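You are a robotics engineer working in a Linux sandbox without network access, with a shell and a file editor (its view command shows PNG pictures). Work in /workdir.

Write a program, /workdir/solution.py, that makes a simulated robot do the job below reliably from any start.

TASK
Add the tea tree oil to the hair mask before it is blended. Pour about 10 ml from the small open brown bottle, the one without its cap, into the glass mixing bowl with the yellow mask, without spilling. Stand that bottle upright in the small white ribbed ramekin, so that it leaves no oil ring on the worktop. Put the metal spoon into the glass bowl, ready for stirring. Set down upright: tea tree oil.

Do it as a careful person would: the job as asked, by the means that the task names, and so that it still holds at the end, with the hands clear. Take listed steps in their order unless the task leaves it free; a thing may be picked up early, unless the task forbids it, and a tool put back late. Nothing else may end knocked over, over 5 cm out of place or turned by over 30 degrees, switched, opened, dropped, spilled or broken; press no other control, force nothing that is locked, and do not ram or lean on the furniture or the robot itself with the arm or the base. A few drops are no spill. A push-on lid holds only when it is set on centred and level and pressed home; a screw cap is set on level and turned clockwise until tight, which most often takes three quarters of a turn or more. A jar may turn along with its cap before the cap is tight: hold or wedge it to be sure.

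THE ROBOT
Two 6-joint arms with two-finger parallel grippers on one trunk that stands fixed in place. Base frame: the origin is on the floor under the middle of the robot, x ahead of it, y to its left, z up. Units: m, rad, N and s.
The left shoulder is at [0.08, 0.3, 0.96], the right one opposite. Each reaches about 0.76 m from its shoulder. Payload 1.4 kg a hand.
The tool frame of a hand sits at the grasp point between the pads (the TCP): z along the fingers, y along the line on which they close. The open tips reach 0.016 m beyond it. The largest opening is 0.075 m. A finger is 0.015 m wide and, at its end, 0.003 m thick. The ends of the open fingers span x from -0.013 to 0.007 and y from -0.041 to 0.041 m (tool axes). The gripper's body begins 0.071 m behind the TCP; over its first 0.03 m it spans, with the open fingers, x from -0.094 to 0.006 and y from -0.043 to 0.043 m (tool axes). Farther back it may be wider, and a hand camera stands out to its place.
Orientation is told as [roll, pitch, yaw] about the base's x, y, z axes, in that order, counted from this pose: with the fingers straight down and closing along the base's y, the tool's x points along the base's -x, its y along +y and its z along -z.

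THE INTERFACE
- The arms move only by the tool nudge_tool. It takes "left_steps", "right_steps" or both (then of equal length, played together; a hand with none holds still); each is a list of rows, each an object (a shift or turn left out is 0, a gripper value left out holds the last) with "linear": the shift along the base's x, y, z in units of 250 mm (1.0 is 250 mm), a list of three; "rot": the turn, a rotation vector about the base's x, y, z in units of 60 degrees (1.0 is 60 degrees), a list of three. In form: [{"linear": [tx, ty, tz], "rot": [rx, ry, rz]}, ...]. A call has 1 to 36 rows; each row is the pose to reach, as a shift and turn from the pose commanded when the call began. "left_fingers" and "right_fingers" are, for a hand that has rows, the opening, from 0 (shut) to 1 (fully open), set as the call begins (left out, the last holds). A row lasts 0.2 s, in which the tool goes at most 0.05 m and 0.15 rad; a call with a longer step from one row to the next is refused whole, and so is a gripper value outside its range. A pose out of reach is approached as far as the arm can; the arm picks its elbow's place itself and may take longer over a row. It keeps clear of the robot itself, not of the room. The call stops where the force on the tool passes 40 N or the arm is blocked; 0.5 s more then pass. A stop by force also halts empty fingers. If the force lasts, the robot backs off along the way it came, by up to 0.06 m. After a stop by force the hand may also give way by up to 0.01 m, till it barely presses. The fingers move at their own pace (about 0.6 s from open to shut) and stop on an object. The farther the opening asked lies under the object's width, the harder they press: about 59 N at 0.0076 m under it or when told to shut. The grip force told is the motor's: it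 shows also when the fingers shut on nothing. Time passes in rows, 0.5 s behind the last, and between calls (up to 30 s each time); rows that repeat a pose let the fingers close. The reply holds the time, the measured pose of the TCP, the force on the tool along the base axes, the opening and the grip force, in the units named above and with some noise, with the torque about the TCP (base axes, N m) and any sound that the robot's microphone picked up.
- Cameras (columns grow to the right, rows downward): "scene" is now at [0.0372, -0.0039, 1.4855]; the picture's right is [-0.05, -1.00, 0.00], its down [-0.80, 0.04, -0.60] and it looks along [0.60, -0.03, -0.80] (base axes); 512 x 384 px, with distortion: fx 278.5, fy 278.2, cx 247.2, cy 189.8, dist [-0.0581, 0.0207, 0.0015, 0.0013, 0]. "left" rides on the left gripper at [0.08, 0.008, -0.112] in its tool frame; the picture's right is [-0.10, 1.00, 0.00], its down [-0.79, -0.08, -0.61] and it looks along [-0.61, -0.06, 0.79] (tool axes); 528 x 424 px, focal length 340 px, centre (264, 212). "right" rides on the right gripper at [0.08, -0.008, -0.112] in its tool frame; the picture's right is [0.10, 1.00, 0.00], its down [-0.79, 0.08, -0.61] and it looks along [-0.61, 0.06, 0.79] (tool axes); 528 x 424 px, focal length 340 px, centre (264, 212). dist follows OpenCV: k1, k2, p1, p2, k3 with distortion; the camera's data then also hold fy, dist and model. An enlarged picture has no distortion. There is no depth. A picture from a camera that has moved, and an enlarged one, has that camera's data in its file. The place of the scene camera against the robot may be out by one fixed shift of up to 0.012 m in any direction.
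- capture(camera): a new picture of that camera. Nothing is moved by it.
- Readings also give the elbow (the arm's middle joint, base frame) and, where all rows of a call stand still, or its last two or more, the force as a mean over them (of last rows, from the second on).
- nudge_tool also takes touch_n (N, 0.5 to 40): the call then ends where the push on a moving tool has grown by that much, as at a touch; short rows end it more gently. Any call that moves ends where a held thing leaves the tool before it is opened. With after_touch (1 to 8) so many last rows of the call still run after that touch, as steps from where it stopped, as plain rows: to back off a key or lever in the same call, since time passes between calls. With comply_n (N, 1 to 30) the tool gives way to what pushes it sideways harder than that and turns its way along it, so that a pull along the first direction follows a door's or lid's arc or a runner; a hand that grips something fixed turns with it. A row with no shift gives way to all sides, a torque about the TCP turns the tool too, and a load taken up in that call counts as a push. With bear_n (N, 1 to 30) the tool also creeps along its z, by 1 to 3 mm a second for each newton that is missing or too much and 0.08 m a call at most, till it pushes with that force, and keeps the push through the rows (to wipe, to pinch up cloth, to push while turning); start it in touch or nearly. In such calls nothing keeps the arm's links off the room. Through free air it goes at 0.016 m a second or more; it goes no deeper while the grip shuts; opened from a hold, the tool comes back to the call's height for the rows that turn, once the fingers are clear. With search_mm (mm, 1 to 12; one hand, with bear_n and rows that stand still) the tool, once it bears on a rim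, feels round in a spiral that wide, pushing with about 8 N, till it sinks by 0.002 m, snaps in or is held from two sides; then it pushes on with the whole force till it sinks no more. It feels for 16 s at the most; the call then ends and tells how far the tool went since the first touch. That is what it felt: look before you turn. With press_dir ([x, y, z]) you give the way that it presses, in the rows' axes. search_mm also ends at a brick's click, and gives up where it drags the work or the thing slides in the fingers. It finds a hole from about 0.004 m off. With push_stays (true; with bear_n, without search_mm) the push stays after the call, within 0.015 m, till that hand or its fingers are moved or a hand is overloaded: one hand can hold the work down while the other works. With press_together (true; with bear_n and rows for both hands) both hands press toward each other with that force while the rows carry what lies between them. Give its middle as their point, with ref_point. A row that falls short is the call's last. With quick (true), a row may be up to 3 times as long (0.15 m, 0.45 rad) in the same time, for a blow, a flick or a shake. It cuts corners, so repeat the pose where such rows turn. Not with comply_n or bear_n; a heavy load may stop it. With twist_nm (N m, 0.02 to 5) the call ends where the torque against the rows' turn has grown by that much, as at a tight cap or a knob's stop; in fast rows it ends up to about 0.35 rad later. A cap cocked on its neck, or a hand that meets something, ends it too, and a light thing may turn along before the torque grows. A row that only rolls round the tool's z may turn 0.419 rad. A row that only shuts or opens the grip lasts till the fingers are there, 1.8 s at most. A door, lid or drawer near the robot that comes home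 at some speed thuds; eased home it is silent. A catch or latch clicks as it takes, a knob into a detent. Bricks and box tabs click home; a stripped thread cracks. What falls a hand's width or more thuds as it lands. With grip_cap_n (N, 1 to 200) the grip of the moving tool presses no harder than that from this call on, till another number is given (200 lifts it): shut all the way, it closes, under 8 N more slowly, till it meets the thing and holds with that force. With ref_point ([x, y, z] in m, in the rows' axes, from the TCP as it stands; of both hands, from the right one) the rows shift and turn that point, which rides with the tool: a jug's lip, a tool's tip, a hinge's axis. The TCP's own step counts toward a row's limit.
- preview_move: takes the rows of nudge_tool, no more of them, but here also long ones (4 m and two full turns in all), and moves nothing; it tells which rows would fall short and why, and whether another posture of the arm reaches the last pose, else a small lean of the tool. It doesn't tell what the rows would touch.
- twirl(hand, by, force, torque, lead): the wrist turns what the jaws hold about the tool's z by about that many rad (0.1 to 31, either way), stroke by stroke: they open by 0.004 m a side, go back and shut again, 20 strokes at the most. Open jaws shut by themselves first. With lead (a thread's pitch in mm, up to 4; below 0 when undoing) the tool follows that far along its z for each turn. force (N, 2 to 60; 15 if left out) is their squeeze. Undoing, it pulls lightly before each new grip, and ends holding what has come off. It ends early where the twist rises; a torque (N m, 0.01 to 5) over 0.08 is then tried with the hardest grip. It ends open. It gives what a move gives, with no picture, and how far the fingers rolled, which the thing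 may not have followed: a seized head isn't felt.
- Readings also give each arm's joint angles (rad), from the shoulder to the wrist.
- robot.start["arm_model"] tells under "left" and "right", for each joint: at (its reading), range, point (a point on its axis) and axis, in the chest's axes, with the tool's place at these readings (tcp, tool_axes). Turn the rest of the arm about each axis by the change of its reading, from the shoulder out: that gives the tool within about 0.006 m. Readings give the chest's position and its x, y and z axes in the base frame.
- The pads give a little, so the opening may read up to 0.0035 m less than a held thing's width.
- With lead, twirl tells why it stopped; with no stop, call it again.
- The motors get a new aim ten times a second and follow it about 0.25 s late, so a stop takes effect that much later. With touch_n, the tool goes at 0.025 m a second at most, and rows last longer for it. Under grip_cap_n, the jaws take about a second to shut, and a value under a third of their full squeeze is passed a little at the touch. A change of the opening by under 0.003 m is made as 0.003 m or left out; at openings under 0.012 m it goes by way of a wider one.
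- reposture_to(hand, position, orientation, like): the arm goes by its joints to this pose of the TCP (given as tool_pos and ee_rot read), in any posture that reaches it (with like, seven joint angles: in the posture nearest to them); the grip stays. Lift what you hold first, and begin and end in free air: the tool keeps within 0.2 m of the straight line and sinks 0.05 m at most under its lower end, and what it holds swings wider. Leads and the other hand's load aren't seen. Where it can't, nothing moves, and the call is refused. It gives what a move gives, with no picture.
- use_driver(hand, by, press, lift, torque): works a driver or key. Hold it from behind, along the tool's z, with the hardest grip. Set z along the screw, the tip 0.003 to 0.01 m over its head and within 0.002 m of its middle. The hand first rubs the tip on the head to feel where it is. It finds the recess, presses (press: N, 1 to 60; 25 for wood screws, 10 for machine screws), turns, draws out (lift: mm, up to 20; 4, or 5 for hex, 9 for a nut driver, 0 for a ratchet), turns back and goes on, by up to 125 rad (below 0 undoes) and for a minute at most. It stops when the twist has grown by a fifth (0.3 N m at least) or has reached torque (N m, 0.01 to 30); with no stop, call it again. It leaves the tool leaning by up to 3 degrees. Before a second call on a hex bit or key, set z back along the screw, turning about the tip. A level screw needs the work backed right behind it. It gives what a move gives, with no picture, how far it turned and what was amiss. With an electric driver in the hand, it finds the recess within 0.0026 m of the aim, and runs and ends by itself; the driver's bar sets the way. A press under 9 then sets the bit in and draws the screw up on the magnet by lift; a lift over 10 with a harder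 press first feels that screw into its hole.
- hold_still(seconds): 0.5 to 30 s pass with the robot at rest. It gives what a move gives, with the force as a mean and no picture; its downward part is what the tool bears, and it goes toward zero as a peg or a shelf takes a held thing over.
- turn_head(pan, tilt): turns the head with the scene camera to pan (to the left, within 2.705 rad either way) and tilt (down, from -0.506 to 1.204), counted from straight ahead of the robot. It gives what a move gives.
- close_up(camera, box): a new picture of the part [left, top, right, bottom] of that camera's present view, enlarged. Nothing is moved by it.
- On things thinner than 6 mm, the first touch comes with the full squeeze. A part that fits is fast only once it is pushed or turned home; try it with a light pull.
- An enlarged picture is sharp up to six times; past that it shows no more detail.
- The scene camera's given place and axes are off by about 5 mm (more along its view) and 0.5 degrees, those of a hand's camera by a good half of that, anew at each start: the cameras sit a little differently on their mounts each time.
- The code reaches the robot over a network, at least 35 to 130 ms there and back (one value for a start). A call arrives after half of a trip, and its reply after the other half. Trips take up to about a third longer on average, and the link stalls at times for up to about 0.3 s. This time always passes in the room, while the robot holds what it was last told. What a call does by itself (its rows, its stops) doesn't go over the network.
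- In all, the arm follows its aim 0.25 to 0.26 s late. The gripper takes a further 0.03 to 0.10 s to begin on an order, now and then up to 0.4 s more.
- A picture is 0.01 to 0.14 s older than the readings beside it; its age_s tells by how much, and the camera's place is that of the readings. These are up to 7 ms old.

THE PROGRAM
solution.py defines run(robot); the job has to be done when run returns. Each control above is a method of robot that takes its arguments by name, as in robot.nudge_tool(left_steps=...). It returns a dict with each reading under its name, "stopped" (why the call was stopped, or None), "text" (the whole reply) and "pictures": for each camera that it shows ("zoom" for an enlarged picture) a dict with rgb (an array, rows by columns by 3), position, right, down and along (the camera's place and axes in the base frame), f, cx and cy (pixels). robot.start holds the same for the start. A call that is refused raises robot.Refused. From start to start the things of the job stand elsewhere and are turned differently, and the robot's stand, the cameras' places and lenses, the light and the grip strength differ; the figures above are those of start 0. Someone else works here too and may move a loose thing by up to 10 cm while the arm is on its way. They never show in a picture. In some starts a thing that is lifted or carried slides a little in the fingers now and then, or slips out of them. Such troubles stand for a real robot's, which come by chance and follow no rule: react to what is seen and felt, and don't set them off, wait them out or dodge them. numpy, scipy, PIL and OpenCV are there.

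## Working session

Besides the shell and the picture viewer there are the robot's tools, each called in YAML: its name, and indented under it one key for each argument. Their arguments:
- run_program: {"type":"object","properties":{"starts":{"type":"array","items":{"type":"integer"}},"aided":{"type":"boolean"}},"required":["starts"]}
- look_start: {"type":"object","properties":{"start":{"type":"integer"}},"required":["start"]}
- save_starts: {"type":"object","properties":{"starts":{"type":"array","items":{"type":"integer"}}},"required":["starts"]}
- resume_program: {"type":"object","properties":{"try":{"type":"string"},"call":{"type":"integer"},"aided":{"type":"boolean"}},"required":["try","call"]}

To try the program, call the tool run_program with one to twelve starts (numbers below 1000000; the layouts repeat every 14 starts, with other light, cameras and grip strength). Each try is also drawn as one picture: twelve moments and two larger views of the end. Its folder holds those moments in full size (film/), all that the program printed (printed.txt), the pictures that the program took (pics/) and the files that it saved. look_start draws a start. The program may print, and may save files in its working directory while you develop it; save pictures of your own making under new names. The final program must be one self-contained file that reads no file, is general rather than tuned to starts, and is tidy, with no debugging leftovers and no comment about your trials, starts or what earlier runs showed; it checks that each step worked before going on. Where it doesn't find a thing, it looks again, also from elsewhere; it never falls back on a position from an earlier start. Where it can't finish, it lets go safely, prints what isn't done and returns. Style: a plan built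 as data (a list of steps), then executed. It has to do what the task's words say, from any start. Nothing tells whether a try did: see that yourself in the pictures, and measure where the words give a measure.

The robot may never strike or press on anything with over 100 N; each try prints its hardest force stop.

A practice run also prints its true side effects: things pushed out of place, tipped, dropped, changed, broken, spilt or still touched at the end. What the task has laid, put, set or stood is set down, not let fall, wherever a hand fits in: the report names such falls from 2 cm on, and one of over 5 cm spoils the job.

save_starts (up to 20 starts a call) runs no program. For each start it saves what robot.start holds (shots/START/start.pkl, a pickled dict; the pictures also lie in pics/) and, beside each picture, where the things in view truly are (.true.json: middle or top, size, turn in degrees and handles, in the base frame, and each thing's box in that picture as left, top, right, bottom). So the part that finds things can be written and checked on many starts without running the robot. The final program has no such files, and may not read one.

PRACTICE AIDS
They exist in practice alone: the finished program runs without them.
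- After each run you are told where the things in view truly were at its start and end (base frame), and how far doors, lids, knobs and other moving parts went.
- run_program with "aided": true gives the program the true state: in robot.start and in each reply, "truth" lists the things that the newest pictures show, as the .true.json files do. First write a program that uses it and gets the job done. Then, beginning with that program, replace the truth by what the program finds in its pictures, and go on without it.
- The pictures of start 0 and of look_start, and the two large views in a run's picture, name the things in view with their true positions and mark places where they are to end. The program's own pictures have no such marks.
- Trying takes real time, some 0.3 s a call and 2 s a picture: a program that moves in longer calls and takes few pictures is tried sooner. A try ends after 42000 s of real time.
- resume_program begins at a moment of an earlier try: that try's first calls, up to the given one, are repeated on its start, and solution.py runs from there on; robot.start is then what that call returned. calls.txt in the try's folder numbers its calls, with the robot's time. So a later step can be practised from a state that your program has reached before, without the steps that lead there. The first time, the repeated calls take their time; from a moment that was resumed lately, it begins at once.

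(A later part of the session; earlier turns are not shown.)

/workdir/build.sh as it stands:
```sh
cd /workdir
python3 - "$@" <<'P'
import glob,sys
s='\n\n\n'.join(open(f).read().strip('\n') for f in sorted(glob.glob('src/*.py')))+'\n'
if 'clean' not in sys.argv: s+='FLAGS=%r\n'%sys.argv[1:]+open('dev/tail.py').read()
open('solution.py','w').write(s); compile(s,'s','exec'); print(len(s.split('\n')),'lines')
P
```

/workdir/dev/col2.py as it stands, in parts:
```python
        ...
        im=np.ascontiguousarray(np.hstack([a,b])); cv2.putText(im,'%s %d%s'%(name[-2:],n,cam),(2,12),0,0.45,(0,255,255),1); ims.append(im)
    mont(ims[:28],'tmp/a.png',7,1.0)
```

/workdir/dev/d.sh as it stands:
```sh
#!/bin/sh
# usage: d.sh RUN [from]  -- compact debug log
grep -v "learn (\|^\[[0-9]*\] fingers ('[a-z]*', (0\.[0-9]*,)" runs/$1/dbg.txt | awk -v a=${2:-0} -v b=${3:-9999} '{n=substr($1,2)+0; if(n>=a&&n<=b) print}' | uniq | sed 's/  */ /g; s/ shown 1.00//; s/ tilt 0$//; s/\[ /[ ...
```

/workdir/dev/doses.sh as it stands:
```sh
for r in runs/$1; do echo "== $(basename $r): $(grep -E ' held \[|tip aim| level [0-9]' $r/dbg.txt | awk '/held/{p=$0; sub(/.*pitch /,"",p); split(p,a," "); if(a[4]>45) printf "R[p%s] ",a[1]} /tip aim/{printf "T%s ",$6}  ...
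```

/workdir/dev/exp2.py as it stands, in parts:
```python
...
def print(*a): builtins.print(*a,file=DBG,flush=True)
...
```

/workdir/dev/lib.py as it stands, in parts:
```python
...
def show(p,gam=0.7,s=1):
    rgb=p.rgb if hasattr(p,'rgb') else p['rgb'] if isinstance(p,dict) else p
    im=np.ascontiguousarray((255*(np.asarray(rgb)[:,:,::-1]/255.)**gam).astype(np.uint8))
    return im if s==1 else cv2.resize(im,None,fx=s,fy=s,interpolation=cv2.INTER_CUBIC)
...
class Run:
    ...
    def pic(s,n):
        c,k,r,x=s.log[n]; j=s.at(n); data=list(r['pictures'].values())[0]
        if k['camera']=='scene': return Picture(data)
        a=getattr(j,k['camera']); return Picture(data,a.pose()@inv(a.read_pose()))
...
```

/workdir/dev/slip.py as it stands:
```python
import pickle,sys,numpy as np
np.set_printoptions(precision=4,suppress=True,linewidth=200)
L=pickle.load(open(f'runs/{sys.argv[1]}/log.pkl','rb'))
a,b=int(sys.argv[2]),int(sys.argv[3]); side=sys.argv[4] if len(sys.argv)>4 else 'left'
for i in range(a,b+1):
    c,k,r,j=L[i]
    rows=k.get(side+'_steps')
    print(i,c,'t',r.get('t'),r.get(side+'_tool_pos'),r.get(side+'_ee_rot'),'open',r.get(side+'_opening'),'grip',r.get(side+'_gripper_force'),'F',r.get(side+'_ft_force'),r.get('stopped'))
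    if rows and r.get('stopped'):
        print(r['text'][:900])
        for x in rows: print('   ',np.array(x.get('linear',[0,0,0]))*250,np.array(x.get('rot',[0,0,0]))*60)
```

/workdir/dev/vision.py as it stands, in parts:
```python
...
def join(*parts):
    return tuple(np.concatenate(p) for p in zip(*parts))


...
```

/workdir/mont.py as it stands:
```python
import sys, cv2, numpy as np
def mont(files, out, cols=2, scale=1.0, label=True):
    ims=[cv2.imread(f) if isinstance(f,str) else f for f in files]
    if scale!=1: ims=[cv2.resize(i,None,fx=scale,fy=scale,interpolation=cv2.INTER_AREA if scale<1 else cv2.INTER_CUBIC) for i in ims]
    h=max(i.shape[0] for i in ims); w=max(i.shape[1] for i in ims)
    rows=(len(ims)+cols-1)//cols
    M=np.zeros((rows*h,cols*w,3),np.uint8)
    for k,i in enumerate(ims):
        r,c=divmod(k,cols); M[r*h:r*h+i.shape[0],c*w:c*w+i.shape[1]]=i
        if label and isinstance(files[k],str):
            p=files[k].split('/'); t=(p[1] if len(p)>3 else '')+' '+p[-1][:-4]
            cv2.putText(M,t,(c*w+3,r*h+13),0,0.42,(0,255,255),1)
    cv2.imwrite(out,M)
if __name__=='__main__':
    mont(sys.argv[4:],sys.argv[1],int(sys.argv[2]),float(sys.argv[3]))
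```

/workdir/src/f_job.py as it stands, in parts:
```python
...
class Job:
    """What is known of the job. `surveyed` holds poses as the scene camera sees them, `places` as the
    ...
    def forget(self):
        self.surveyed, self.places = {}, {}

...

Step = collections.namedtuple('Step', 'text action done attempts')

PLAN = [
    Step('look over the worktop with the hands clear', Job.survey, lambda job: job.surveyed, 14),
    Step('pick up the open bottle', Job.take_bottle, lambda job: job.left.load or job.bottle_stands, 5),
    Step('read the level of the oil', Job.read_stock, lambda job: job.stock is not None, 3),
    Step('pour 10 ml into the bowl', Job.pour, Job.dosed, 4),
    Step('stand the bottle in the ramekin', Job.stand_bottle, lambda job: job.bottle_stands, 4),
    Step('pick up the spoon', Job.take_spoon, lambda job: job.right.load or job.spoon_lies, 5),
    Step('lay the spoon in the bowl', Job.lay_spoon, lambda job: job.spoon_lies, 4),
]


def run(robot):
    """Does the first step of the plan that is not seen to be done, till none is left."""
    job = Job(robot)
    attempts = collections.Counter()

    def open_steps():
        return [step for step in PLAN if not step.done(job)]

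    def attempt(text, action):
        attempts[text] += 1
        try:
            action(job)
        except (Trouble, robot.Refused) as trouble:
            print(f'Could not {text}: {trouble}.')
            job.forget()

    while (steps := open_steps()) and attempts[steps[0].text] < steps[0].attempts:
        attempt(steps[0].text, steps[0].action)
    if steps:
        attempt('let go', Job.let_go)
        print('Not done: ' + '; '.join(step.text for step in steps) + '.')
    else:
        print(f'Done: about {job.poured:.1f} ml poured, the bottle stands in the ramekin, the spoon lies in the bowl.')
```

run_program:
  starts: [49,50,51,52,53,54,55,58]

```text
start 49: the program ran to its end; ended at 544 s after 277 calls; force stops 0; side effects: none; picture: runs/020_start49/film.png
truly, at the start (base frame, m): tea tree oil bottle middle [0.545, 0.17, 0.94], turned 39.0 degrees; glass mixing bowl middle [0.478, -0.09, 0.937], turned -20.0 degrees; ramekin middle [0.421, 0.168, 0.923], turned 143.0 degrees; spoon middle [0.441, -0.424, 0.909], turned -43.0 degrees; lid middle [0.4, 0.05, 0.909], turned -90.0 degrees; silicone spatula middle [0.618, 0.21, 0.906], turned -87.0 degrees; top left kitchen unit drawer middle [0.578, 0.428, 0.77], slid to 0.0 (shut 0.0, open 0.475); hand mixer middle [0.654, -0.433, 0.988], turned -88.0 degrees; left beater middle [0.624, -0.308, 1.051], turned 90.0 degrees
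truly, at the end (base frame, m): tea tree oil bottle middle [0.427, 0.166, 0.948], turned 85.0 degrees; glass mixing bowl middle [0.478, -0.09, 0.937], turned -21.0 degrees; ramekin middle [0.419, 0.168, 0.923], turned 144.0 degrees; spoon middle [0.447, -0.109, 0.951], turned 27.0 degrees; comb middle [0.41, -0.91, 0.902], turned -95.0 degrees
truly, parts that move: top left kitchen unit drawer slides from 0 (shut) to 475 (open) mm: 0 at the start, 0 to 0 on the way, 0 at the end; kitchen scale tare button slides from 0 (shut) to 2 (open) mm: -0 at the start, -0 to -0 on the way, -0 at the end; mixer eject button slides from 0 (shut) to 7 (open) mm: -0 at the start, -0 to -0 on the way, -0 at the end; mixer speed slider slides from 0 (shut) to 24 (open) mm: -0 at the start, -0 to -0 on the way, -0 at the end; left mixer spindle turns from 0 (shut) to 360 (open) degrees: -0 at the start, -0 to -0 on the way, -0 at the end; second left kitchen unit drawer slides from 0 (shut) to 475 (open) mm: 0 at the start, 0 to 0 on the way, 0 at the end; middle kitchen unit cupboard door turns from 0 (shut) to 94 (open) degrees: 0 at the start, 0 to 0 on the way, 0 at the end; right mixer spindle turns from 0 (shut) to 360 (open) degrees: 0 at the start, 0 to 0 on the way, 0 at the end
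Could not pick up the spoon: the spoon slipped out of the fingers.
Could not pick up the spoon: the spoon is no longer where it was.
Could not lay the spoon in the bowl: the spoon slipped out of the fingers.
Could not pick up the spoon: the spoon slipped out of the fingers.
Done: about 10.0 ml poured, the bottle stands in the ramekin, the spoon lies in the bowl.

start 50: the program ran to its end; ended at 363 s after 168 calls; force stops 0; side effects: none; picture: runs/020_start50/film.png
truly, at the start (base frame, m): tea tree oil bottle middle [0.503, 0.095, 0.94], turned -153.0 degrees; glass mixing bowl middle [0.468, -0.088, 0.937], turned 41.0 degrees; ramekin middle [0.413, 0.219, 0.923], turned 51.0 degrees; spoon middle [0.487, -0.314, 0.909], turned -30.0 degrees; lid middle [0.4, 0.1, 0.909], turned -90.0 degrees; silicone spatula middle [0.618, 0.26, 0.906], turned -87.0 degrees; top left kitchen unit drawer middle [0.578, 0.478, 0.77], slid to 0.0 (shut 0.0, open 0.475); hand mixer middle [0.654, -0.383, 0.988], turned -88.0 degrees; left beater middle [0.624, -0.258, 1.051], turned 90.0 degrees
truly, at the end (base frame, m): tea tree oil bottle middle [0.423, 0.218, 0.948], turned -147.0 degrees; glass mixing bowl middle [0.468, -0.088, 0.937], turned 41.0 degrees; ramekin middle [0.413, 0.219, 0.923], turned 51.0 degrees; spoon middle [0.439, -0.111, 0.955], turned 25.0 degrees; comb middle [0.41, -0.86, 0.902], turned -95.0 degrees
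truly, parts that move: top left kitchen unit drawer slides from 0 (shut) to 475 (open) mm: 0 at the start, 0 to 0 on the way, 0 at the end; kitchen scale tare button slides from 0 (shut) to 2 (open) mm: -0 at the start, -0 to -0 on the way, -0 at the end; mixer eject button slides from 0 (shut) to 7 (open) mm: -0 at the start, -0 to -0 on the way, -0 at the end; mixer speed slider slides from 0 (shut) to 24 (open) mm: -0 at the start, -0 to -0 on the way, -0 at the end; left mixer spindle turns from 0 (shut) to 360 (open) degrees: -0 at the start, -0 to -0 on the way, -0 at the end; second left kitchen unit drawer slides from 0 (shut) to 475 (open) mm: 0 at the start, 0 to 0 on the way, 0 at the end; middle kitchen unit cupboard door turns from 0 (shut) to 94 (open) degrees: 0 at the start, 0 to 0 on the way, 0 at the end
Done: about 11.3 ml poured, the bottle stands in the ramekin, the spoon lies in the bowl.

start 51: the program ran to its end; ended at 334 s after 175 calls; force stops 0; side effects: none; picture: runs/020_start51/film.png
truly, at the start (base frame, m): tea tree oil bottle middle [0.562, 0.014, 0.94], turned 97.0 degrees; glass mixing bowl middle [0.562, -0.128, 0.937], turned 173.0 degrees; ramekin middle [0.584, 0.239, 0.923], turned 77.0 degrees; spoon middle [0.545, -0.337, 0.909], turned 116.0 degrees; lid middle [0.55, 0.1, 0.909], turned -90.0 degrees; silicone spatula middle [0.768, 0.26, 0.906], turned -87.0 degrees; top left kitchen unit drawer middle [0.728, 0.478, 0.77], slid to 0.0 (shut 0.0, open 0.475); middle kitchen unit cupboard door middle [0.529, -0.371, 0.505], turned to 0.0 degrees (shut 0.0, open 94.0); hand mixer middle [0.804, -0.383, 0.988], turned -88.0 degrees; left beater middle [0.774, -0.258, 1.051], turned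 90.0 degrees
truly, at the end (base frame, m): tea tree oil bottle middle [0.591, 0.24, 0.948], turned 130.0 degrees; glass mixing bowl middle [0.562, -0.128, 0.937], turned 173.0 degrees; ramekin middle [0.583, 0.24, 0.923], turned 78.0 degrees; spoon middle [0.599, -0.12, 0.955], turned -151.0 degrees; comb middle [0.56, -0.86, 0.902], turned -95.0 degrees
truly, parts that move: top left kitchen unit drawer slides from 0 (shut) to 475 (open) mm: 0 at the start, 0 to 0 on the way, 0 at the end; middle kitchen unit cupboard door turns from 0 (shut) to 94 (open) degrees: 0 at the start, 0 to 0 on the way, 0 at the end; left kitchen unit cupboard door turns from 0 (shut) to 94 (open) degrees: 0 at the start, 0 to 0 on the way, 0 at the end; left mixer spindle turns from 0 (shut) to 360 (open) degrees: -0 at the start, -0 to -0 on the way, -0 at the end; right mixer spindle turns from 0 (shut) to 360 (open) degrees: 0 at the start, 0 to 0 on the way, 0 at the end; mixer speed slider slides from 0 (shut) to 24 (open) mm: -0 at the start, -0 to -0 on the way, -0 at the end; second left kitchen unit drawer slides from 0 (shut) to 475 (open) mm: 0 at the start, 0 to 0 on the way, 0 at the end
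Could not pick up the spoon: the spoon slipped out of the fingers.
Done: about 9.5 ml poured, the bottle stands in the ramekin, the spoon lies in the bowl.

start 52: the program ran to its end; ended at 365 s after 186 calls; force stops 0; side effects: none; picture: runs/020_start52/film.png
truly, at the start (base frame, m): tea tree oil bottle middle [0.621, 0.051, 0.94], turned -152.0 degrees; glass mixing bowl middle [0.489, -0.028, 0.937], turned 11.0 degrees; ramekin middle [0.488, 0.288, 0.923], turned 131.0 degrees; spoon middle [0.494, -0.241, 0.909], turned 34.0 degrees; lid middle [0.45, 0.1, 0.909], turned -90.0 degrees; silicone spatula middle [0.668, 0.26, 0.906], turned -87.0 degrees; top left kitchen unit drawer middle [0.628, 0.478, 0.77], slid to 0.0 (shut 0.0, open 0.475); middle kitchen unit cupboard door middle [0.429, -0.371, 0.505], turned to 0.0 degrees (shut 0.0, open 94.0); hand mixer middle [0.704, -0.383, 0.988], turned -88.0 degrees; left beater middle [0.674, -0.258, 1.051], turned 90.0 degrees; right beater middle [0.717, -0.258, 1.051], turned 90.0 degrees
truly, at the end (base frame, m): tea tree oil bottle middle [0.498, 0.291, 0.948], turned -105.0 degrees; glass mixing bowl middle [0.489, -0.028, 0.937], turned 11.0 degrees; ramekin middle [0.488, 0.288, 0.923], turned 131.0 degrees; spoon middle [0.46, -0.05, 0.951], turned 32.0 degrees; comb middle [0.46, -0.86, 0.902], turned -95.0 degrees
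truly, parts that move: top left kitchen unit drawer slides from 0 (shut) to 475 (open) mm: 0 at the start, 0 to 0 on the way, 0 at the end; middle kitchen unit cupboard door turns from 0 (shut) to 94 (open) degrees: 0 at the start, 0 to 0 on the way, 0 at the end; kitchen scale tare button slides from 0 (shut) to 2 (open) mm: -0 at the start, -0 to -0 on the way, -0 at the end; left mixer spindle turns from 0 (shut) to 360 (open) degrees: -0 at the start, -0 to -0 on the way, -0 at the end; second left kitchen unit drawer slides from 0 (shut) to 475 (open) mm: 0 at the start, 0 to 0 on the way, 0 at the end; mixer eject button slides from 0 (shut) to 7 (open) mm: -0 at the start, -0 to -0 on the way, -0 at the end; mixer speed slider slides from 0 (shut) to 24 (open) mm: -0 at the start, -0 to -0 on the way, -0 at the end
Could not pick up the spoon: the spoon slipped out of the fingers.
Done: about 9.7 ml poured, the bottle stands in the ramekin, the spoon lies in the bowl.

start 53: the program ran to its end; ended at 286 s after 144 calls; force stops 0; side effects: none; picture: runs/020_start53/film.png
truly, at the start (base frame, m): tea tree oil bottle middle [0.455, 0.047, 0.94], turned -175.0 degrees; glass mixing bowl middle [0.448, -0.114, 0.937], turned -100.0 degrees; ramekin middle [0.453, 0.193, 0.923], turned -147.0 degrees; spoon middle [0.397, -0.309, 0.909], turned 33.0 degrees; lid middle [0.4, 0.1, 0.909], turned -90.0 degrees; silicone spatula middle [0.618, 0.26, 0.906], turned -87.0 degrees; top left kitchen unit drawer middle [0.578, 0.478, 0.77], slid to 0.0 (shut 0.0, open 0.475); hand mixer middle [0.654, -0.383, 0.988], turned -88.0 degrees; left beater middle [0.624, -0.258, 1.051], turned 90.0 degrees
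truly, at the end (base frame, m): tea tree oil bottle middle [0.462, 0.189, 0.948], turned -157.0 degrees; glass mixing bowl middle [0.448, -0.114, 0.937], turned -100.0 degrees; ramekin middle [0.453, 0.193, 0.923], turned -146.0 degrees; spoon middle [0.414, -0.125, 0.954], turned 23.0 degrees; comb middle [0.41, -0.86, 0.902], turned -95.0 degrees
truly, parts that move: top left kitchen unit drawer slides from 0 (shut) to 475 (open) mm: 0 at the start, 0 to 0 on the way, 0 at the end; kitchen scale tare button slides from 0 (shut) to 2 (open) mm: -0 at the start, -0 to -0 on the way, -0 at the end; mixer eject button slides from 0 (shut) to 7 (open) mm: -0 at the start, -0 to -0 on the way, -0 at the end; mixer speed slider slides from 0 (shut) to 24 (open) mm: -0 at the start, -0 to -0 on the way, -0 at the end; left mixer spindle turns from 0 (shut) to 360 (open) degrees: -0 at the start, -0 to -0 on the way, -0 at the end; left kitchen unit cupboard door turns from 0 (shut) to 94 (open) degrees: 0 at the start, 0 to 0 on the way, 0 at the end; right mixer spindle turns from 0 (shut) to 360 (open) degrees: 0 at the start, 0 to 0 on the way, 0 at the end; second left kitchen unit drawer slides from 0 (shut) to 475 (open) mm: 0 at the start, 0 to 0 on the way, 0 at the end
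Done: about 9.6 ml poured, the bottle stands in the ramekin, the spoon lies in the bowl.

start 54: the program ran to its end; ended at 262 s after 142 calls; force stops 0; side effects: none; picture: runs/020_start54/film.png
truly, at the start (base frame, m): tea tree oil bottle middle [0.543, -0.008, 0.94], turned 9.0 degrees; glass mixing bowl middle [0.419, -0.19, 0.937], turned 104.0 degrees; ramekin middle [0.466, 0.194, 0.923], turned 16.0 degrees; spoon middle [0.432, -0.384, 0.909], turned 35.0 degrees; lid middle [0.4, 0.05, 0.909], turned -90.0 degrees; silicone spatula middle [0.618, 0.21, 0.906], turned -87.0 degrees; top left kitchen unit drawer middle [0.578, 0.428, 0.77], slid to 0.0 (shut 0.0, open 0.475); hand mixer middle [0.654, -0.433, 0.988], turned -88.0 degrees; left beater middle [0.624, -0.308, 1.051], turned 90.0 degrees
truly, at the end (base frame, m): tea tree oil bottle middle [0.479, 0.196, 0.948], turned 3.0 degrees; glass mixing bowl middle [0.419, -0.19, 0.937], turned 104.0 degrees; ramekin middle [0.466, 0.194, 0.923], turned 16.0 degrees; spoon middle [0.384, -0.196, 0.954], turned 16.0 degrees; comb middle [0.41, -0.91, 0.902], turned -95.0 degrees; kitchen scale tare button middle [0.623, 0.519, 0.919], slid to -0.0 (shut 0.0, open 0.002)
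truly, parts that move: top left kitchen unit drawer slides from 0 (shut) to 475 (open) mm: 0 at the start, 0 to 0 on the way, 0 at the end; kitchen scale tare button slides from 0 (shut) to 2 (open) mm: -0 at the start, -0 to -0 on the way, -0 at the end; mixer eject button slides from 0 (shut) to 7 (open) mm: -0 at the start, -0 to -0 on the way, -0 at the end; mixer speed slider slides from 0 (shut) to 24 (open) mm: -0 at the start, -0 to -0 on the way, -0 at the end; left mixer spindle turns from 0 (shut) to 360 (open) degrees: -0 at the start, -0 to -0 on the way, -0 at the end; right mixer spindle turns from 0 (shut) to 360 (open) degrees: 0 at the start, 0 to 0 on the way, 0 at the end; second left kitchen unit drawer slides from 0 (shut) to 475 (open) mm: 0 at the start, 0 to 0 on the way, 0 at the end; middle kitchen unit cupboard door turns from 0 (shut) to 94 (open) degrees: 0 at the start, 0 to 0 on the way, 0 at the end
Done: about 9.2 ml poured, the bottle stands in the ramekin, the spoon lies in the bowl.

start 55: the program ran to its end; ended at 268 s after 141 calls; force stops 0; side effects: none; picture: runs/020_start55/film.png
truly, at the start (base frame, m): tea tree oil bottle middle [0.665, 0.232, 0.94], turned 136.0 degrees; glass mixing bowl middle [0.583, -0.055, 0.937], turned -25.0 degrees; ramekin middle [0.586, 0.357, 0.923], turned 171.0 degrees; spoon middle [0.548, -0.289, 0.909], turned 152.0 degrees; lid middle [0.55, 0.1, 0.909], turned -90.0 degrees; silicone spatula middle [0.768, 0.26, 0.906], turned -87.0 degrees; top left kitchen unit drawer middle [0.728, 0.478, 0.77], slid to 0.0 (shut 0.0, open 0.475); middle kitchen unit cupboard door middle [0.529, -0.371, 0.505], turned to 0.0 degrees (shut 0.0, open 94.0); hand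 mixer middle [0.804, -0.383, 0.988], turned -88.0 degrees; left beater middle [0.774, -0.258, 1.051], turned 90.0 degrees
truly, at the end (base frame, m): tea tree oil bottle middle [0.594, 0.356, 0.948], turned 176.0 degrees; glass mixing bowl middle [0.583, -0.055, 0.937], turned -25.0 degrees; ramekin middle [0.586, 0.357, 0.923], turned 171.0 degrees; spoon middle [0.615, -0.032, 0.955], turned -151.0 degrees
truly, parts that move: top left kitchen unit drawer slides from 0 (shut) to 475 (open) mm: 0 at the start, 0 to 0 on the way, 0 at the end; middle kitchen unit cupboard door turns from 0 (shut) to 94 (open) degrees: 0 at the start, 0 to 0 on the way, 0 at the end; kitchen scale tare button slides from 0 (shut) to 2 (open) mm: -0 at the start, -0 to -0 on the way, -0 at the end; second left kitchen unit drawer slides from 0 (shut) to 475 (open) mm: 0 at the start, 0 to 0 on the way, 0 at the end; left mixer spindle turns from 0 (shut) to 360 (open) degrees: -0 at the start, -0 to -0 on the way, -0 at the end; right mixer spindle turns from 0 (shut) to 360 (open) degrees: 0 at the start, 0 to 0 on the way, 0 at the end
Done: about 9.6 ml poured, the bottle stands in the ramekin, the spoon lies in the bowl.

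start 58: the program ran to its end; ended at 267 s after 139 calls; force stops 0; side effects: none; picture: runs/020_start58/film.png
truly, at the start (base frame, m): tea tree oil bottle middle [0.682, 0.154, 0.94], turned 6.0 degrees; glass mixing bowl middle [0.617, -0.039, 0.937], turned 132.0 degrees; ramekin middle [0.684, 0.284, 0.923], turned -144.0 degrees; spoon middle [0.626, -0.296, 0.909], turned 138.0 degrees; lid middle [0.6, 0.15, 0.909], turned -90.0 degrees; middle kitchen unit cupboard door middle [0.579, -0.321, 0.505], turned to 0.0 degrees (shut 0.0, open 94.0); silicone spatula middle [0.818, 0.31, 0.906], turned -87.0 degrees
truly, at the end (base frame, m): tea tree oil bottle middle [0.691, 0.281, 0.948], turned 1.0 degrees; glass mixing bowl middle [0.617, -0.039, 0.937], turned 132.0 degrees; ramekin middle [0.681, 0.283, 0.923], turned -145.0 degrees; spoon middle [0.651, -0.028, 0.954], turned -155.0 degrees
truly, parts that move: middle kitchen unit cupboard door turns from 0 (shut) to 94 (open) degrees: 0 at the start, 0 to 0 on the way, 0 at the end; top left kitchen unit drawer slides from 0 (shut) to 475 (open) mm: 0 at the start, 0 to 0 on the way, 0 at the end; left kitchen unit cupboard door turns from 0 (shut) to 94 (open) degrees: 0 at the start, 0 to 0 on the way, 0 at the end; right mixer spindle turns from 0 (shut) to 360 (open) degrees: 0 at the start, 0 to 0 on the way, 0 at the end; left mixer spindle turns from 0 (shut) to 360 (open) degrees: -0 at the start, -0 to -0 on the way, -0 at the end; second left kitchen unit drawer slides from 0 (shut) to 475 (open) mm: 0 at the start, 0 to 0 on the way, 0 at the end
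Done: about 10.4 ml poured, the bottle stands in the ramekin, the spoon lies in the bowl.
```

```bash
cd /workdir; sh dev/doses.sh '020*'; sh dev/d.sh 020_start49 88 300 | grep -v "fit bowl\|fit ramekin\|fit bottle\|bowl check" | cut -c1-190
```

```text
== 020_start49: L48.8(973) R[p2.3] T83.2 L35.5(576) R[p1.3] T86.2 L31.5(549) R[p0.1] T87.3 L29.3(517)  4 troubles
== 020_start50: L48.8(1019) R[p-0.4] T83.1 L33.8(575) R[p0.2] T85.1 L31.5(516) R[p-0.1] T85.8 L27.0(425)  0 troubles
== 020_start51: L48.5(975) R[p0.2] T83.5 L32.0(199) R[p-1.6] T84.9 L30.0(222)  1 troubles
== 020_start52: L48.8(963) R[p1.2] T83.0 L34.0(513) R[p-0.2] T85.3 L29.8(520)  1 troubles
== 020_start53: L48.5(1048) R[p0.2] T83.0 L31.8(415) R[p-0.1] T84.6 L29.8(475)  0 troubles
== 020_start54: L48.3(838) R[p-1.4] T83.2 L34.5(170) R[p0.4] T86.0 L30.3(186)  0 troubles
== 020_start55: L48.8(925) R[p1.2] T83.0 L33.0(130) R[p-0.6] T85.1 L30.0(125)  0 troubles
== 020_start58: L48.8(1036) R[p1.1] T83.2 L34.8(144) R[p-0.3] T85.6 L28.5(177)  0 troubles
[94] lower 22.8/2.0N 6.4/-2.5N 5.1/0.4N 1.8/3.4N -0.7/3.6N -0.9/2.7N -1.0/3.3N -0.9/1.6N lateral [4.9 -2.5]
[98] STEP look over the worktop with the hands clear t=213
[109] fit spoon 0.21 d [0.1 -7.6 1.1] rot [-0.7 0.4 0.2]
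[110] fit spoon 0.79 d [-5.1 3.4 5.1] rot [0. 0. 2.5]
[110] STEP pick up the spoon t=223
[116] fit spoon 0.53 d [11.5 -4.6 -12.6] rot [-0.7 -0.8 -1.2]
[116] best move the spoon 0.78 [0.57, 0.0, -0.82]
[118] fit spoon 0.64 d [11.4 -3.3 5. ] rot [-1.8 -1.8 1.2]
[120] fit spoon 0.54 shown 0.88 d [2.9 -0.2 6. ] rot [-1. -1.1 -1.6]
[127] lower 20.2/0.6N 13.3/0.8N 9.7/1.7N 7.9/3.0N 7.6/5.1N 7.5/7.1N 7.6/4.5N lateral [-0.6 0. ]
[129] fingers ('right', (0, 25), 0.0062)
[132] stopped stopped in row 7 (right hand): the held thing left the tool; the commanded pose is now the measured one
[132] TROUBLE Trouble('the spoon slipped out of the fingers') [('take_spoon', 1056), ('rise', 558), ('move', 493), ('follow', 466), ('check_grip', 508)]
[132] STEP look over the worktop with the hands clear t=280
[143] fit spoon 0.21 d [-0.7 -6.7 0.5] rot [-0.3 -0. 0.6]
[144] fit spoon 0.78 d [-4.2 3.6 5.1] rot [0. 0. -0.4]
[144] STEP pick up the spoon t=287
[150] fit spoon 0.52 d [7.5 -0.7 -10.4] rot [-0.8 -0.9 -1.3]
[150] best move the spoon 0.80 [0.57, 0.0, -0.82]
[152] fit spoon 0.14 d [-6.9 -8.9 1.3] rot [-0.3 -0.3 -0.9]
[152] TROUBLE Trouble('the spoon is no longer where it was') [('take_spoon', 1048), ('sight', 842), ('spot', 837)]
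[152] STEP look over the worktop with the hands clear t=318
[163] fit spoon 0.21 d [-1.3 -5.5 2.2] rot [-0.6 0.2 0.5]
[164] fit spoon 0.85 d [-2.2 1.2 4.3] rot [0. 0. 0.5]
[164] STEP pick up the spoon t=327
[170] fit spoon 0.56 d [8.7 1.8 -8.6] rot [-0.4 -0.4 -0.9]
[170] best move the spoon 0.81 [0.57, 0.0, -0.82]
[172] fit spoon 0.70 d [5. -4.5 13.2] rot [-1.3 -1.3 0.2]
[174] fit spoon 0.56 shown 0.87 d [4.2 2.1 3. ] rot [0.1 0.2 -0.1]
[183] lower 20.1/0.3N 12.9/1.8N 10.5/1.4N 8.1/0.3N 4.3/1.9N 2.7/2.3N 1.9/5.1N 1.5/7.7N 1.7/3.3N lateral [1. -0.1]
[185] fingers ('right', (0, 25), 0.0067)
[188] STEP lay the spoon in the bowl t=387
[188] best lay the spoon in the bowl 0.48 [0.23, 0.11, -0.97]
[189] stopped stopped in row 15 (right hand): the held thing left the tool; the commanded pose is now the measured one
[189] TROUBLE Trouble('the spoon slipped out of the fingers') [('lay_spoon', 1062), ('travel', 566), ('follow', 466), ('check_grip', 508)]
[189] STEP look over the worktop with the hands clear t=392
[199] fit spoon 0.20 d [-1.7 -5.6 2.7] rot [-0.6 0.2 0.5]
[200] fit spoon 0.68 d [7.6 -5.9 -9.6] rot [0. 0. 1.3]
[200] STEP pick up the spoon t=399
[206] fit spoon 0.52 d [-1. -2.5 3. ] rot [0.6 1.6 -2.9]
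[206] best move the spoon 0.79 [0.57, 0.0, -0.82]
[208] fit spoon 0.61 d [10.8 4.2 -1.2] rot [0.7 1.3 0. ]
[210] fit spoon 0.61 shown 0.85 d [4.5 3. -3.2] rot [-0.8 -1.6 -0.1]
[218] lower 21.3/1.1N 13.9/2.1N 10.0/1.9N 5.1/1.8N 2.4/0.8N 2.1/5.7N 1.6/9.1N 1.8/5.8N lateral [0.4 -0.3]
[220] fingers ('right', (0, 25), 0.0071)
[223] stopped stopped in row 5 (right hand): the held thing left the tool; the commanded pose is now the measured one
[223] TROUBLE Trouble('the spoon slipped out of the fingers') [('take_spoon', 1056), ('rise', 558), ('move', 493), ('follow', 466), ('check_grip', 508)]
[223] STEP look over the worktop with the hands clear t=452
[234] fit spoon 0.21 d [-1.1 -5.6 2. ] rot [-0.5 0. 0.6]
[235] fit spoon 0.67 d [12.4 -9.7 -16.7] rot [0. 0. 0.7]
[235] STEP pick up the spoon t=461
[241] fit spoon 0.49 d [0.8 -0.2 -2.5] rot [0.8 1.9 -2.8]
[241] best move the spoon 0.79 [0.57, 0.0, -0.82]
[243] fit spoon 0.67 d [10.3 3.2 -0.2] rot [0.8 1.6 0.2]
[245] fit spoon 0.58 shown 0.85 d [3.4 3. -2.4] rot [-0.5 -0.9 -0.5]
[252] lower 20.6/1.0N 12.6/2.9N 9.4/2.4N 6.0/1.8N 4.9/4.5N 4.7/6.5N 4.8/4.4N lateral [0.3 -0.3]
[254] fingers ('right', (0, 25), 0.0066)
[257] STEP lay the spoon in the bowl t=515
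[257] best lay the spoon in the bowl 0.46 [0.23, 0.11, -0.97]
[266] STEP look over the worktop with the hands clear t=531
[277] fit spoon 0.69 d [5.4 3.2 -0. ] rot [-1.1 1.3 -0.7]
```

```bash
cd /workdir; for r in runs/01[2-5]* runs/020*; do echo "$(basename $r): $(grep -E "fingers \('right', \(0, |slipped|move the spoon" $r/dbg.txt | sed 's/TROUBLE.*slipped.*\[(.\([a-z_]*\).*/SLIP \1/; s/fingers (.right., (0, 25), /w=/; s/ *best move the spoon//' | tr '\n' ' ' | cut -c1-330)"; done
```

```text
012_start2: [117] 0.77 [-0.62, 0.0, -0.79] [130] w=0.0055) 
012_start4: [107] 0.76 [0.71, 0.0, -0.71] [118] w=0.0064) 
012_start7: [97] 0.76 [0.57, 0.0, -0.82] [117] 0.75 [0.71, 0.0, -0.71] [128] w=0.0059) [132] SLIP lay_spoon [149] 0.76 [0.57, 0.0, -0.82] [160] w=0.0059) 
012_start9: [115] 0.66 [-0.24, 0.0, -0.97] [135] 0.82 [-0.53, 0.0, -0.85] [147] w=0.0056) 
013_start25: [31] SLIP take_bottle [139] 0.80 [0.57, 0.0, -0.82] [159] 0.80 [0.57, 0.0, -0.82] [175] w=0.0063) [178] SLIP take_spoon [197] 0.80 [0.57, 0.0, -0.82] [213] w=0.0065) 
013_start27: [106] 0.81 [-0.34, 0.0, -0.94] [122] w=0.0056) 
013_start29: [102] 0.87 [-0.14, 0.0, -0.99] [117] w=0.0056) 
013_start31: [104] 0.87 [-0.14, 0.0, -0.99] [117] w=0.0058) 
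013_start33: [114] 0.80 [0.57, 0.0, -0.82] [130] w=0.0068) 
013_start34: [112] 0.80 [0.57, 0.0, -0.82] [128] w=0.007) 
014_start36: [119] 0.79 [0.57, 0.0, -0.82] [136] w=0.0068) 
014_start38: [137] 0.78 [0.71, 0.0, -0.71] [153] w=0.0073) 
015_start40: [31] SLIP take_bottle 
015_start42: [102] 0.86 [-0.24, 0.0, -0.97] [115] w=0.0055) 
015_start43: [104] 0.91 [-0.14, 0.0, -0.99] [120] w=0.0056) 
015_start44: [119] 0.79 [-0.62, 0.0, -0.79] [132] w=0.0058) 
015_start45: [105] 0.91 [-0.14, 0.0, -0.99] [119] w=0.0055) 
015_start46: [126] 0.78 [0.71, 0.0, -0.71] [142] w=0.0063) 
015_start47: [103] 0.81 [0.57, 0.0, -0.82] [118] w=0.0067) 
015_start48: [132] 0.80 [0.57, 0.0, -0.82] [148] w=0.0065) 
020_start49: [116] 0.78 [0.57, 0.0, -0.82] [129] w=0.0062) [132] SLIP take_spoon [150] 0.80 [0.57, 0.0, -0.82] [170] 0.81 [0.57, 0.0, -0.82] [185] w=0.0067) [189] SLIP lay_spoon [206] 0.79 [0.57, 0.0, -0.82] [220] w=0.0071) [223] SLIP take_spoon [241] 0.79 [0.57, 0.0, -0.82] [254] w=0.0066) 
020_start50: [129] 0.78 [0.71, 0.0, -0.71] [145] w=0.0063) 
020_start51: [105] 0.67 [-0.44, 0.0, -0.9] [116] w=0.0072) [119] SLIP take_spoon [137] 0.56 [-0.44, 0.0, -0.9] [150] w=0.0072) 
020_start52: [110] 0.78 [0.71, 0.0, -0.71] [127] w=0.0071) [130] SLIP take_spoon [148] 0.76 [0.71, 0.0, -0.71] [163] w=0.0071) 
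020_start53: [107] 0.81 [0.57, 0.0, -0.82] [121] w=0.0064) 
020_start54: [105] 0.81 [0.57, 0.0, -0.82] [120] w=0.0071) 
020_start55: [105] 0.81 [-0.24, 0.0, -0.97] [118] w=0.0055) 
020_start58: [104] 0.79 [-0.62, 0.0, -0.79] [115] w=0.0059) 
```

```bash
cd /workdir; cat > dev/gr.py <<'P'
from lib import *
ims=[]
for a in sys.argv[1:]:
    rn,ns=a.split(':'); r=Run(rn)
    for n in map(int,ns.split(',')):
        im=show(r.pic(n),0.7)[60:330,130:400]; im=cv2.resize(im,None,fx=1.4,fy=1.4,interpolation=cv2.INTER_CUBIC)
        cv2.putText(im,'%s %d'%(rn[-2:],n),(5,20),0,0.6,(0,255,255),2); ims.append(im)
mont(ims,'tmp/a.png',4,1.0)
P
python3 dev/gr.py 020_start49:130,186,221,255 020_start51:117,151 020_start53:122 020_start55:119; python3 dev/slip.py 020_start49 129 132 right| grep "^1[0-9][0-9] " | cut -c1-170;  python3 dev/slip.py 020_start49 185 189 right| grep "^1[0-9][0-9] "| cut -c1-170; python3 dev/slip.py 020_start49 220 223 right| grep "^2[0-9][0-9] "| cut -c1-170
```

```text
129 nudge_tool t 276.1 [0.4406, -0.4213, 0.9136] [-0.042, -0.632, -0.723] open 0.0062 grip 48.3 F [-0.5, -0.1, 2.5] None
130 capture t None None None open None grip None F None None
131 nudge_tool t 277.9 [0.4365, -0.4197, 0.9193] [-0.058, -0.602, -0.71] open 0.0062 grip 48.9 F [-1.5, 0.0, -2.3] None
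132 nudge_tool t 280.2 [0.4433, -0.4214, 1.0001] [-0.056, -0.604, -0.71] open 0.0 grip 0.6 F [-0.5, -0.1, 0.5] stopped in row 7 (right hand): the held thing left the tool
185 nudge_tool t 383.3 [0.4437, -0.3581, 0.9147] [-0.051, -0.653, -0.761] open 0.0067 grip 51.9 F [-2.0, 0.3, 3.0] None
186 capture t None None None open None grip None F None None
187 nudge_tool t 385.1 [0.4398, -0.3567, 0.921] [-0.066, -0.628, -0.751] open 0.0064 grip 51.2 F [-1.6, 0.1, -2.1] None
188 nudge_tool t 387.3 [0.4454, -0.3567, 1.0155] [-0.063, -0.625, -0.752] open 0.0064 grip 51.1 F [-1.5, -0.7, -2.4] None
189 nudge_tool t 391.7 [0.4571, -0.26, 1.0295] [-0.085, -0.489, -0.246] open 0.0 grip 44.9 F [0.9, 0.6, 0.5] stopped in row 15 (right hand): the held thing left the tool;
220 nudge_tool t 447.8 [0.399, -0.252, 0.9155] [-0.047, -0.656, -0.447] open 0.0071 grip 49.6 F [0.4, 0.8, 3.2] None
221 capture t None None None open None grip None F None None
222 nudge_tool t 449.6 [0.3951, -0.2511, 0.9215] [-0.057, -0.628, -0.442] open 0.0069 grip 47.5 F [-0.1, -0.3, -2.2] None
223 nudge_tool t 451.7 [0.3992, -0.2497, 0.9771] [-0.052, -0.632, -0.445] open 0.0007 grip 0.0 F [-0.3, 0.5, 0.2] stopped in row 5 (right hand): the held thing left the t
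```

View /workdir/tmp/a.png

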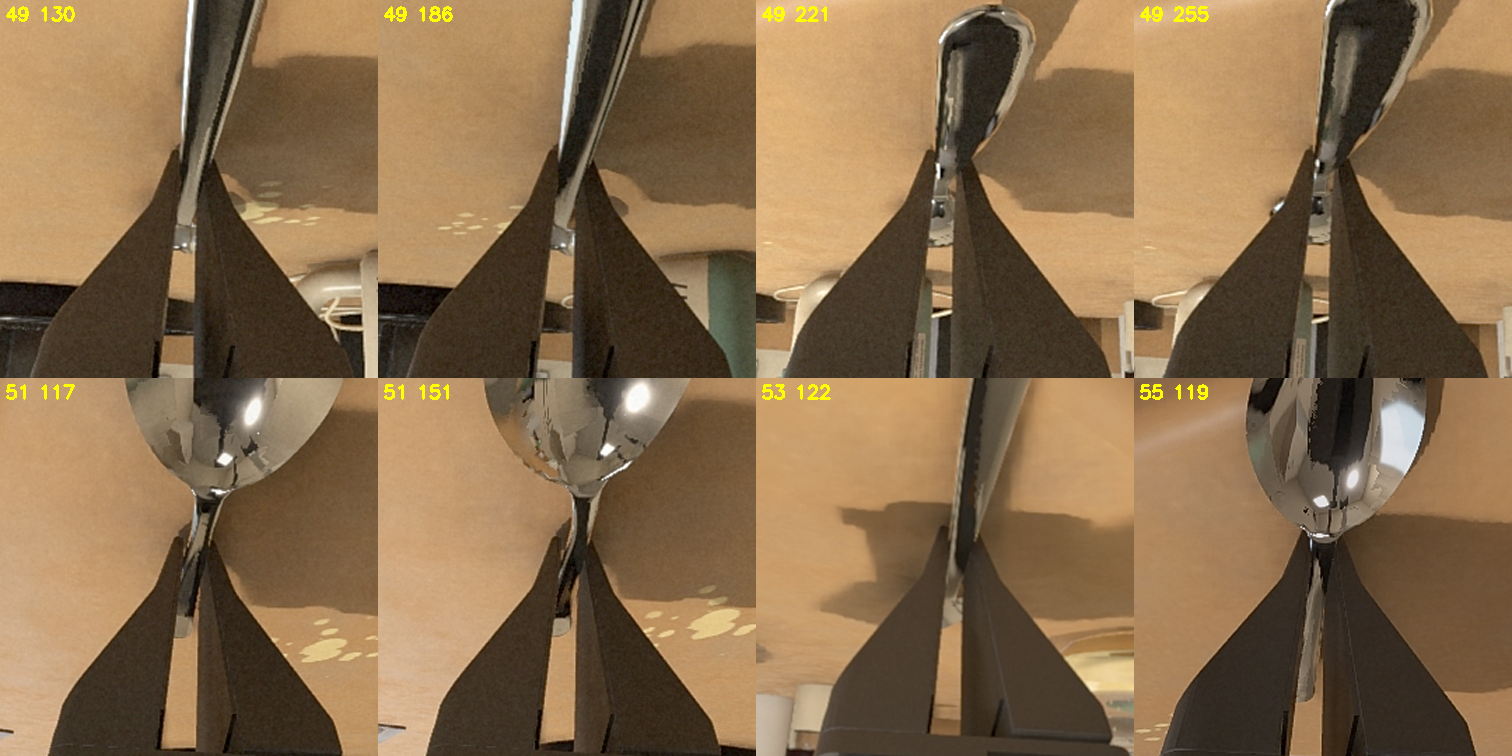

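```bash
cd /workdir; python3 - <<'P'
p='src/f_job.py'; s=open(p).read()
a=s.index("Step = collections.namedtuple")
s=s[:a]+'''Step = collections.namedtuple('Step', 'text action done attempts')

PLAN = [
    Step('look over the worktop with the hands clear', Job.survey, lambda job: job.surveyed, 8),
    Step('pick up the open bottle', Job.take_bottle, lambda job: job.left.load or job.bottle_stands, 8),
    Step('read the level of the oil', Job.read_stock, lambda job: job.stock is not None, 4),
    Step('pour 10 ml into the bowl', Job.pour, Job.dosed, 5),
    Step('stand the bottle in the ramekin', Job.stand_bottle, lambda job: job.bottle_stands, 6),
    Step('pick up the spoon', Job.take_spoon, lambda job: job.right.load or job.spoon_lies, 10),
    Step('lay the spoon in the bowl', Job.lay_spoon, lambda job: job.spoon_lies, 8),
]


def run(robot):
    """Does the first step of the plan that is not seen to be done, till none is left or one has used up
    its attempts."""
    job = Job(robot)
    spent = collections.Counter()

    def open_steps():
        return [step for step in PLAN if not step.done(job)]

    def attempt(text, action):
        try:
            action(job)
        except (Trouble, robot.Refused) as trouble:
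            print(f'Could not {text}: {trouble}.')
            job.forget()
            return False
        return True

    while (steps := open_steps()) and spent[steps[0]] < steps[0].attempts:
        step = steps[0]
        if not (attempt(step.text, step.action) and step.done(job)):
            spent[step] += 1
    if steps:
        attempt('let go', Job.let_go)
        print('Not done: ' + '; '.join(step.text for step in steps) + '.')
    else:
        print(f'Done: about {job.poured:.1f} ml poured, the bottle stands in the ramekin, the spoon lies in the bowl.')
'''
open(p,'w').write(s)
P
sh build.sh clean; python3 -m pyflakes solution.py 2>&1 | head; grep -n -i "open(\|pickle\|truth\|dbg\|start [0-9]\|trial\|debug" solution.py
python3 - <<'P'
import ast,re,collections
s=open('/workdir/solution.py').read(); t=ast.parse(s)
names=[n.name for n in ast.walk(t) if isinstance(n,(ast.FunctionDef,ast.ClassDef))]
names+=[x.id for n in t.body if isinstance(n,ast.Assign) for tg in n.targets for x in ast.walk(tg) if isinstance(x,ast.Name)]
names+=[n.attr for n in ast.walk(t) if isinstance(n,ast.Attribute) and isinstance(n.ctx,ast.Store)]
print('used once:',[n for n in set(names) if len(re.findall(r'\b%s\b'%n,s))<2], 'max line',max(map(len,s.split('\n'))))
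P
```

```text
1121 lines
python3.13: No module named pyflakes
311:    trials = itertools.product(grid(1.5 * doubt.across / depth, 5), grid(1.2 * doubt.angle, 2 * (free_turns > 0)),
313:    guesses = [shift((middle - picture.eye) * farther) @ about(middle, turns @ axes) @ guess for farther, *turns in trials]
used once: [] max line 127
```

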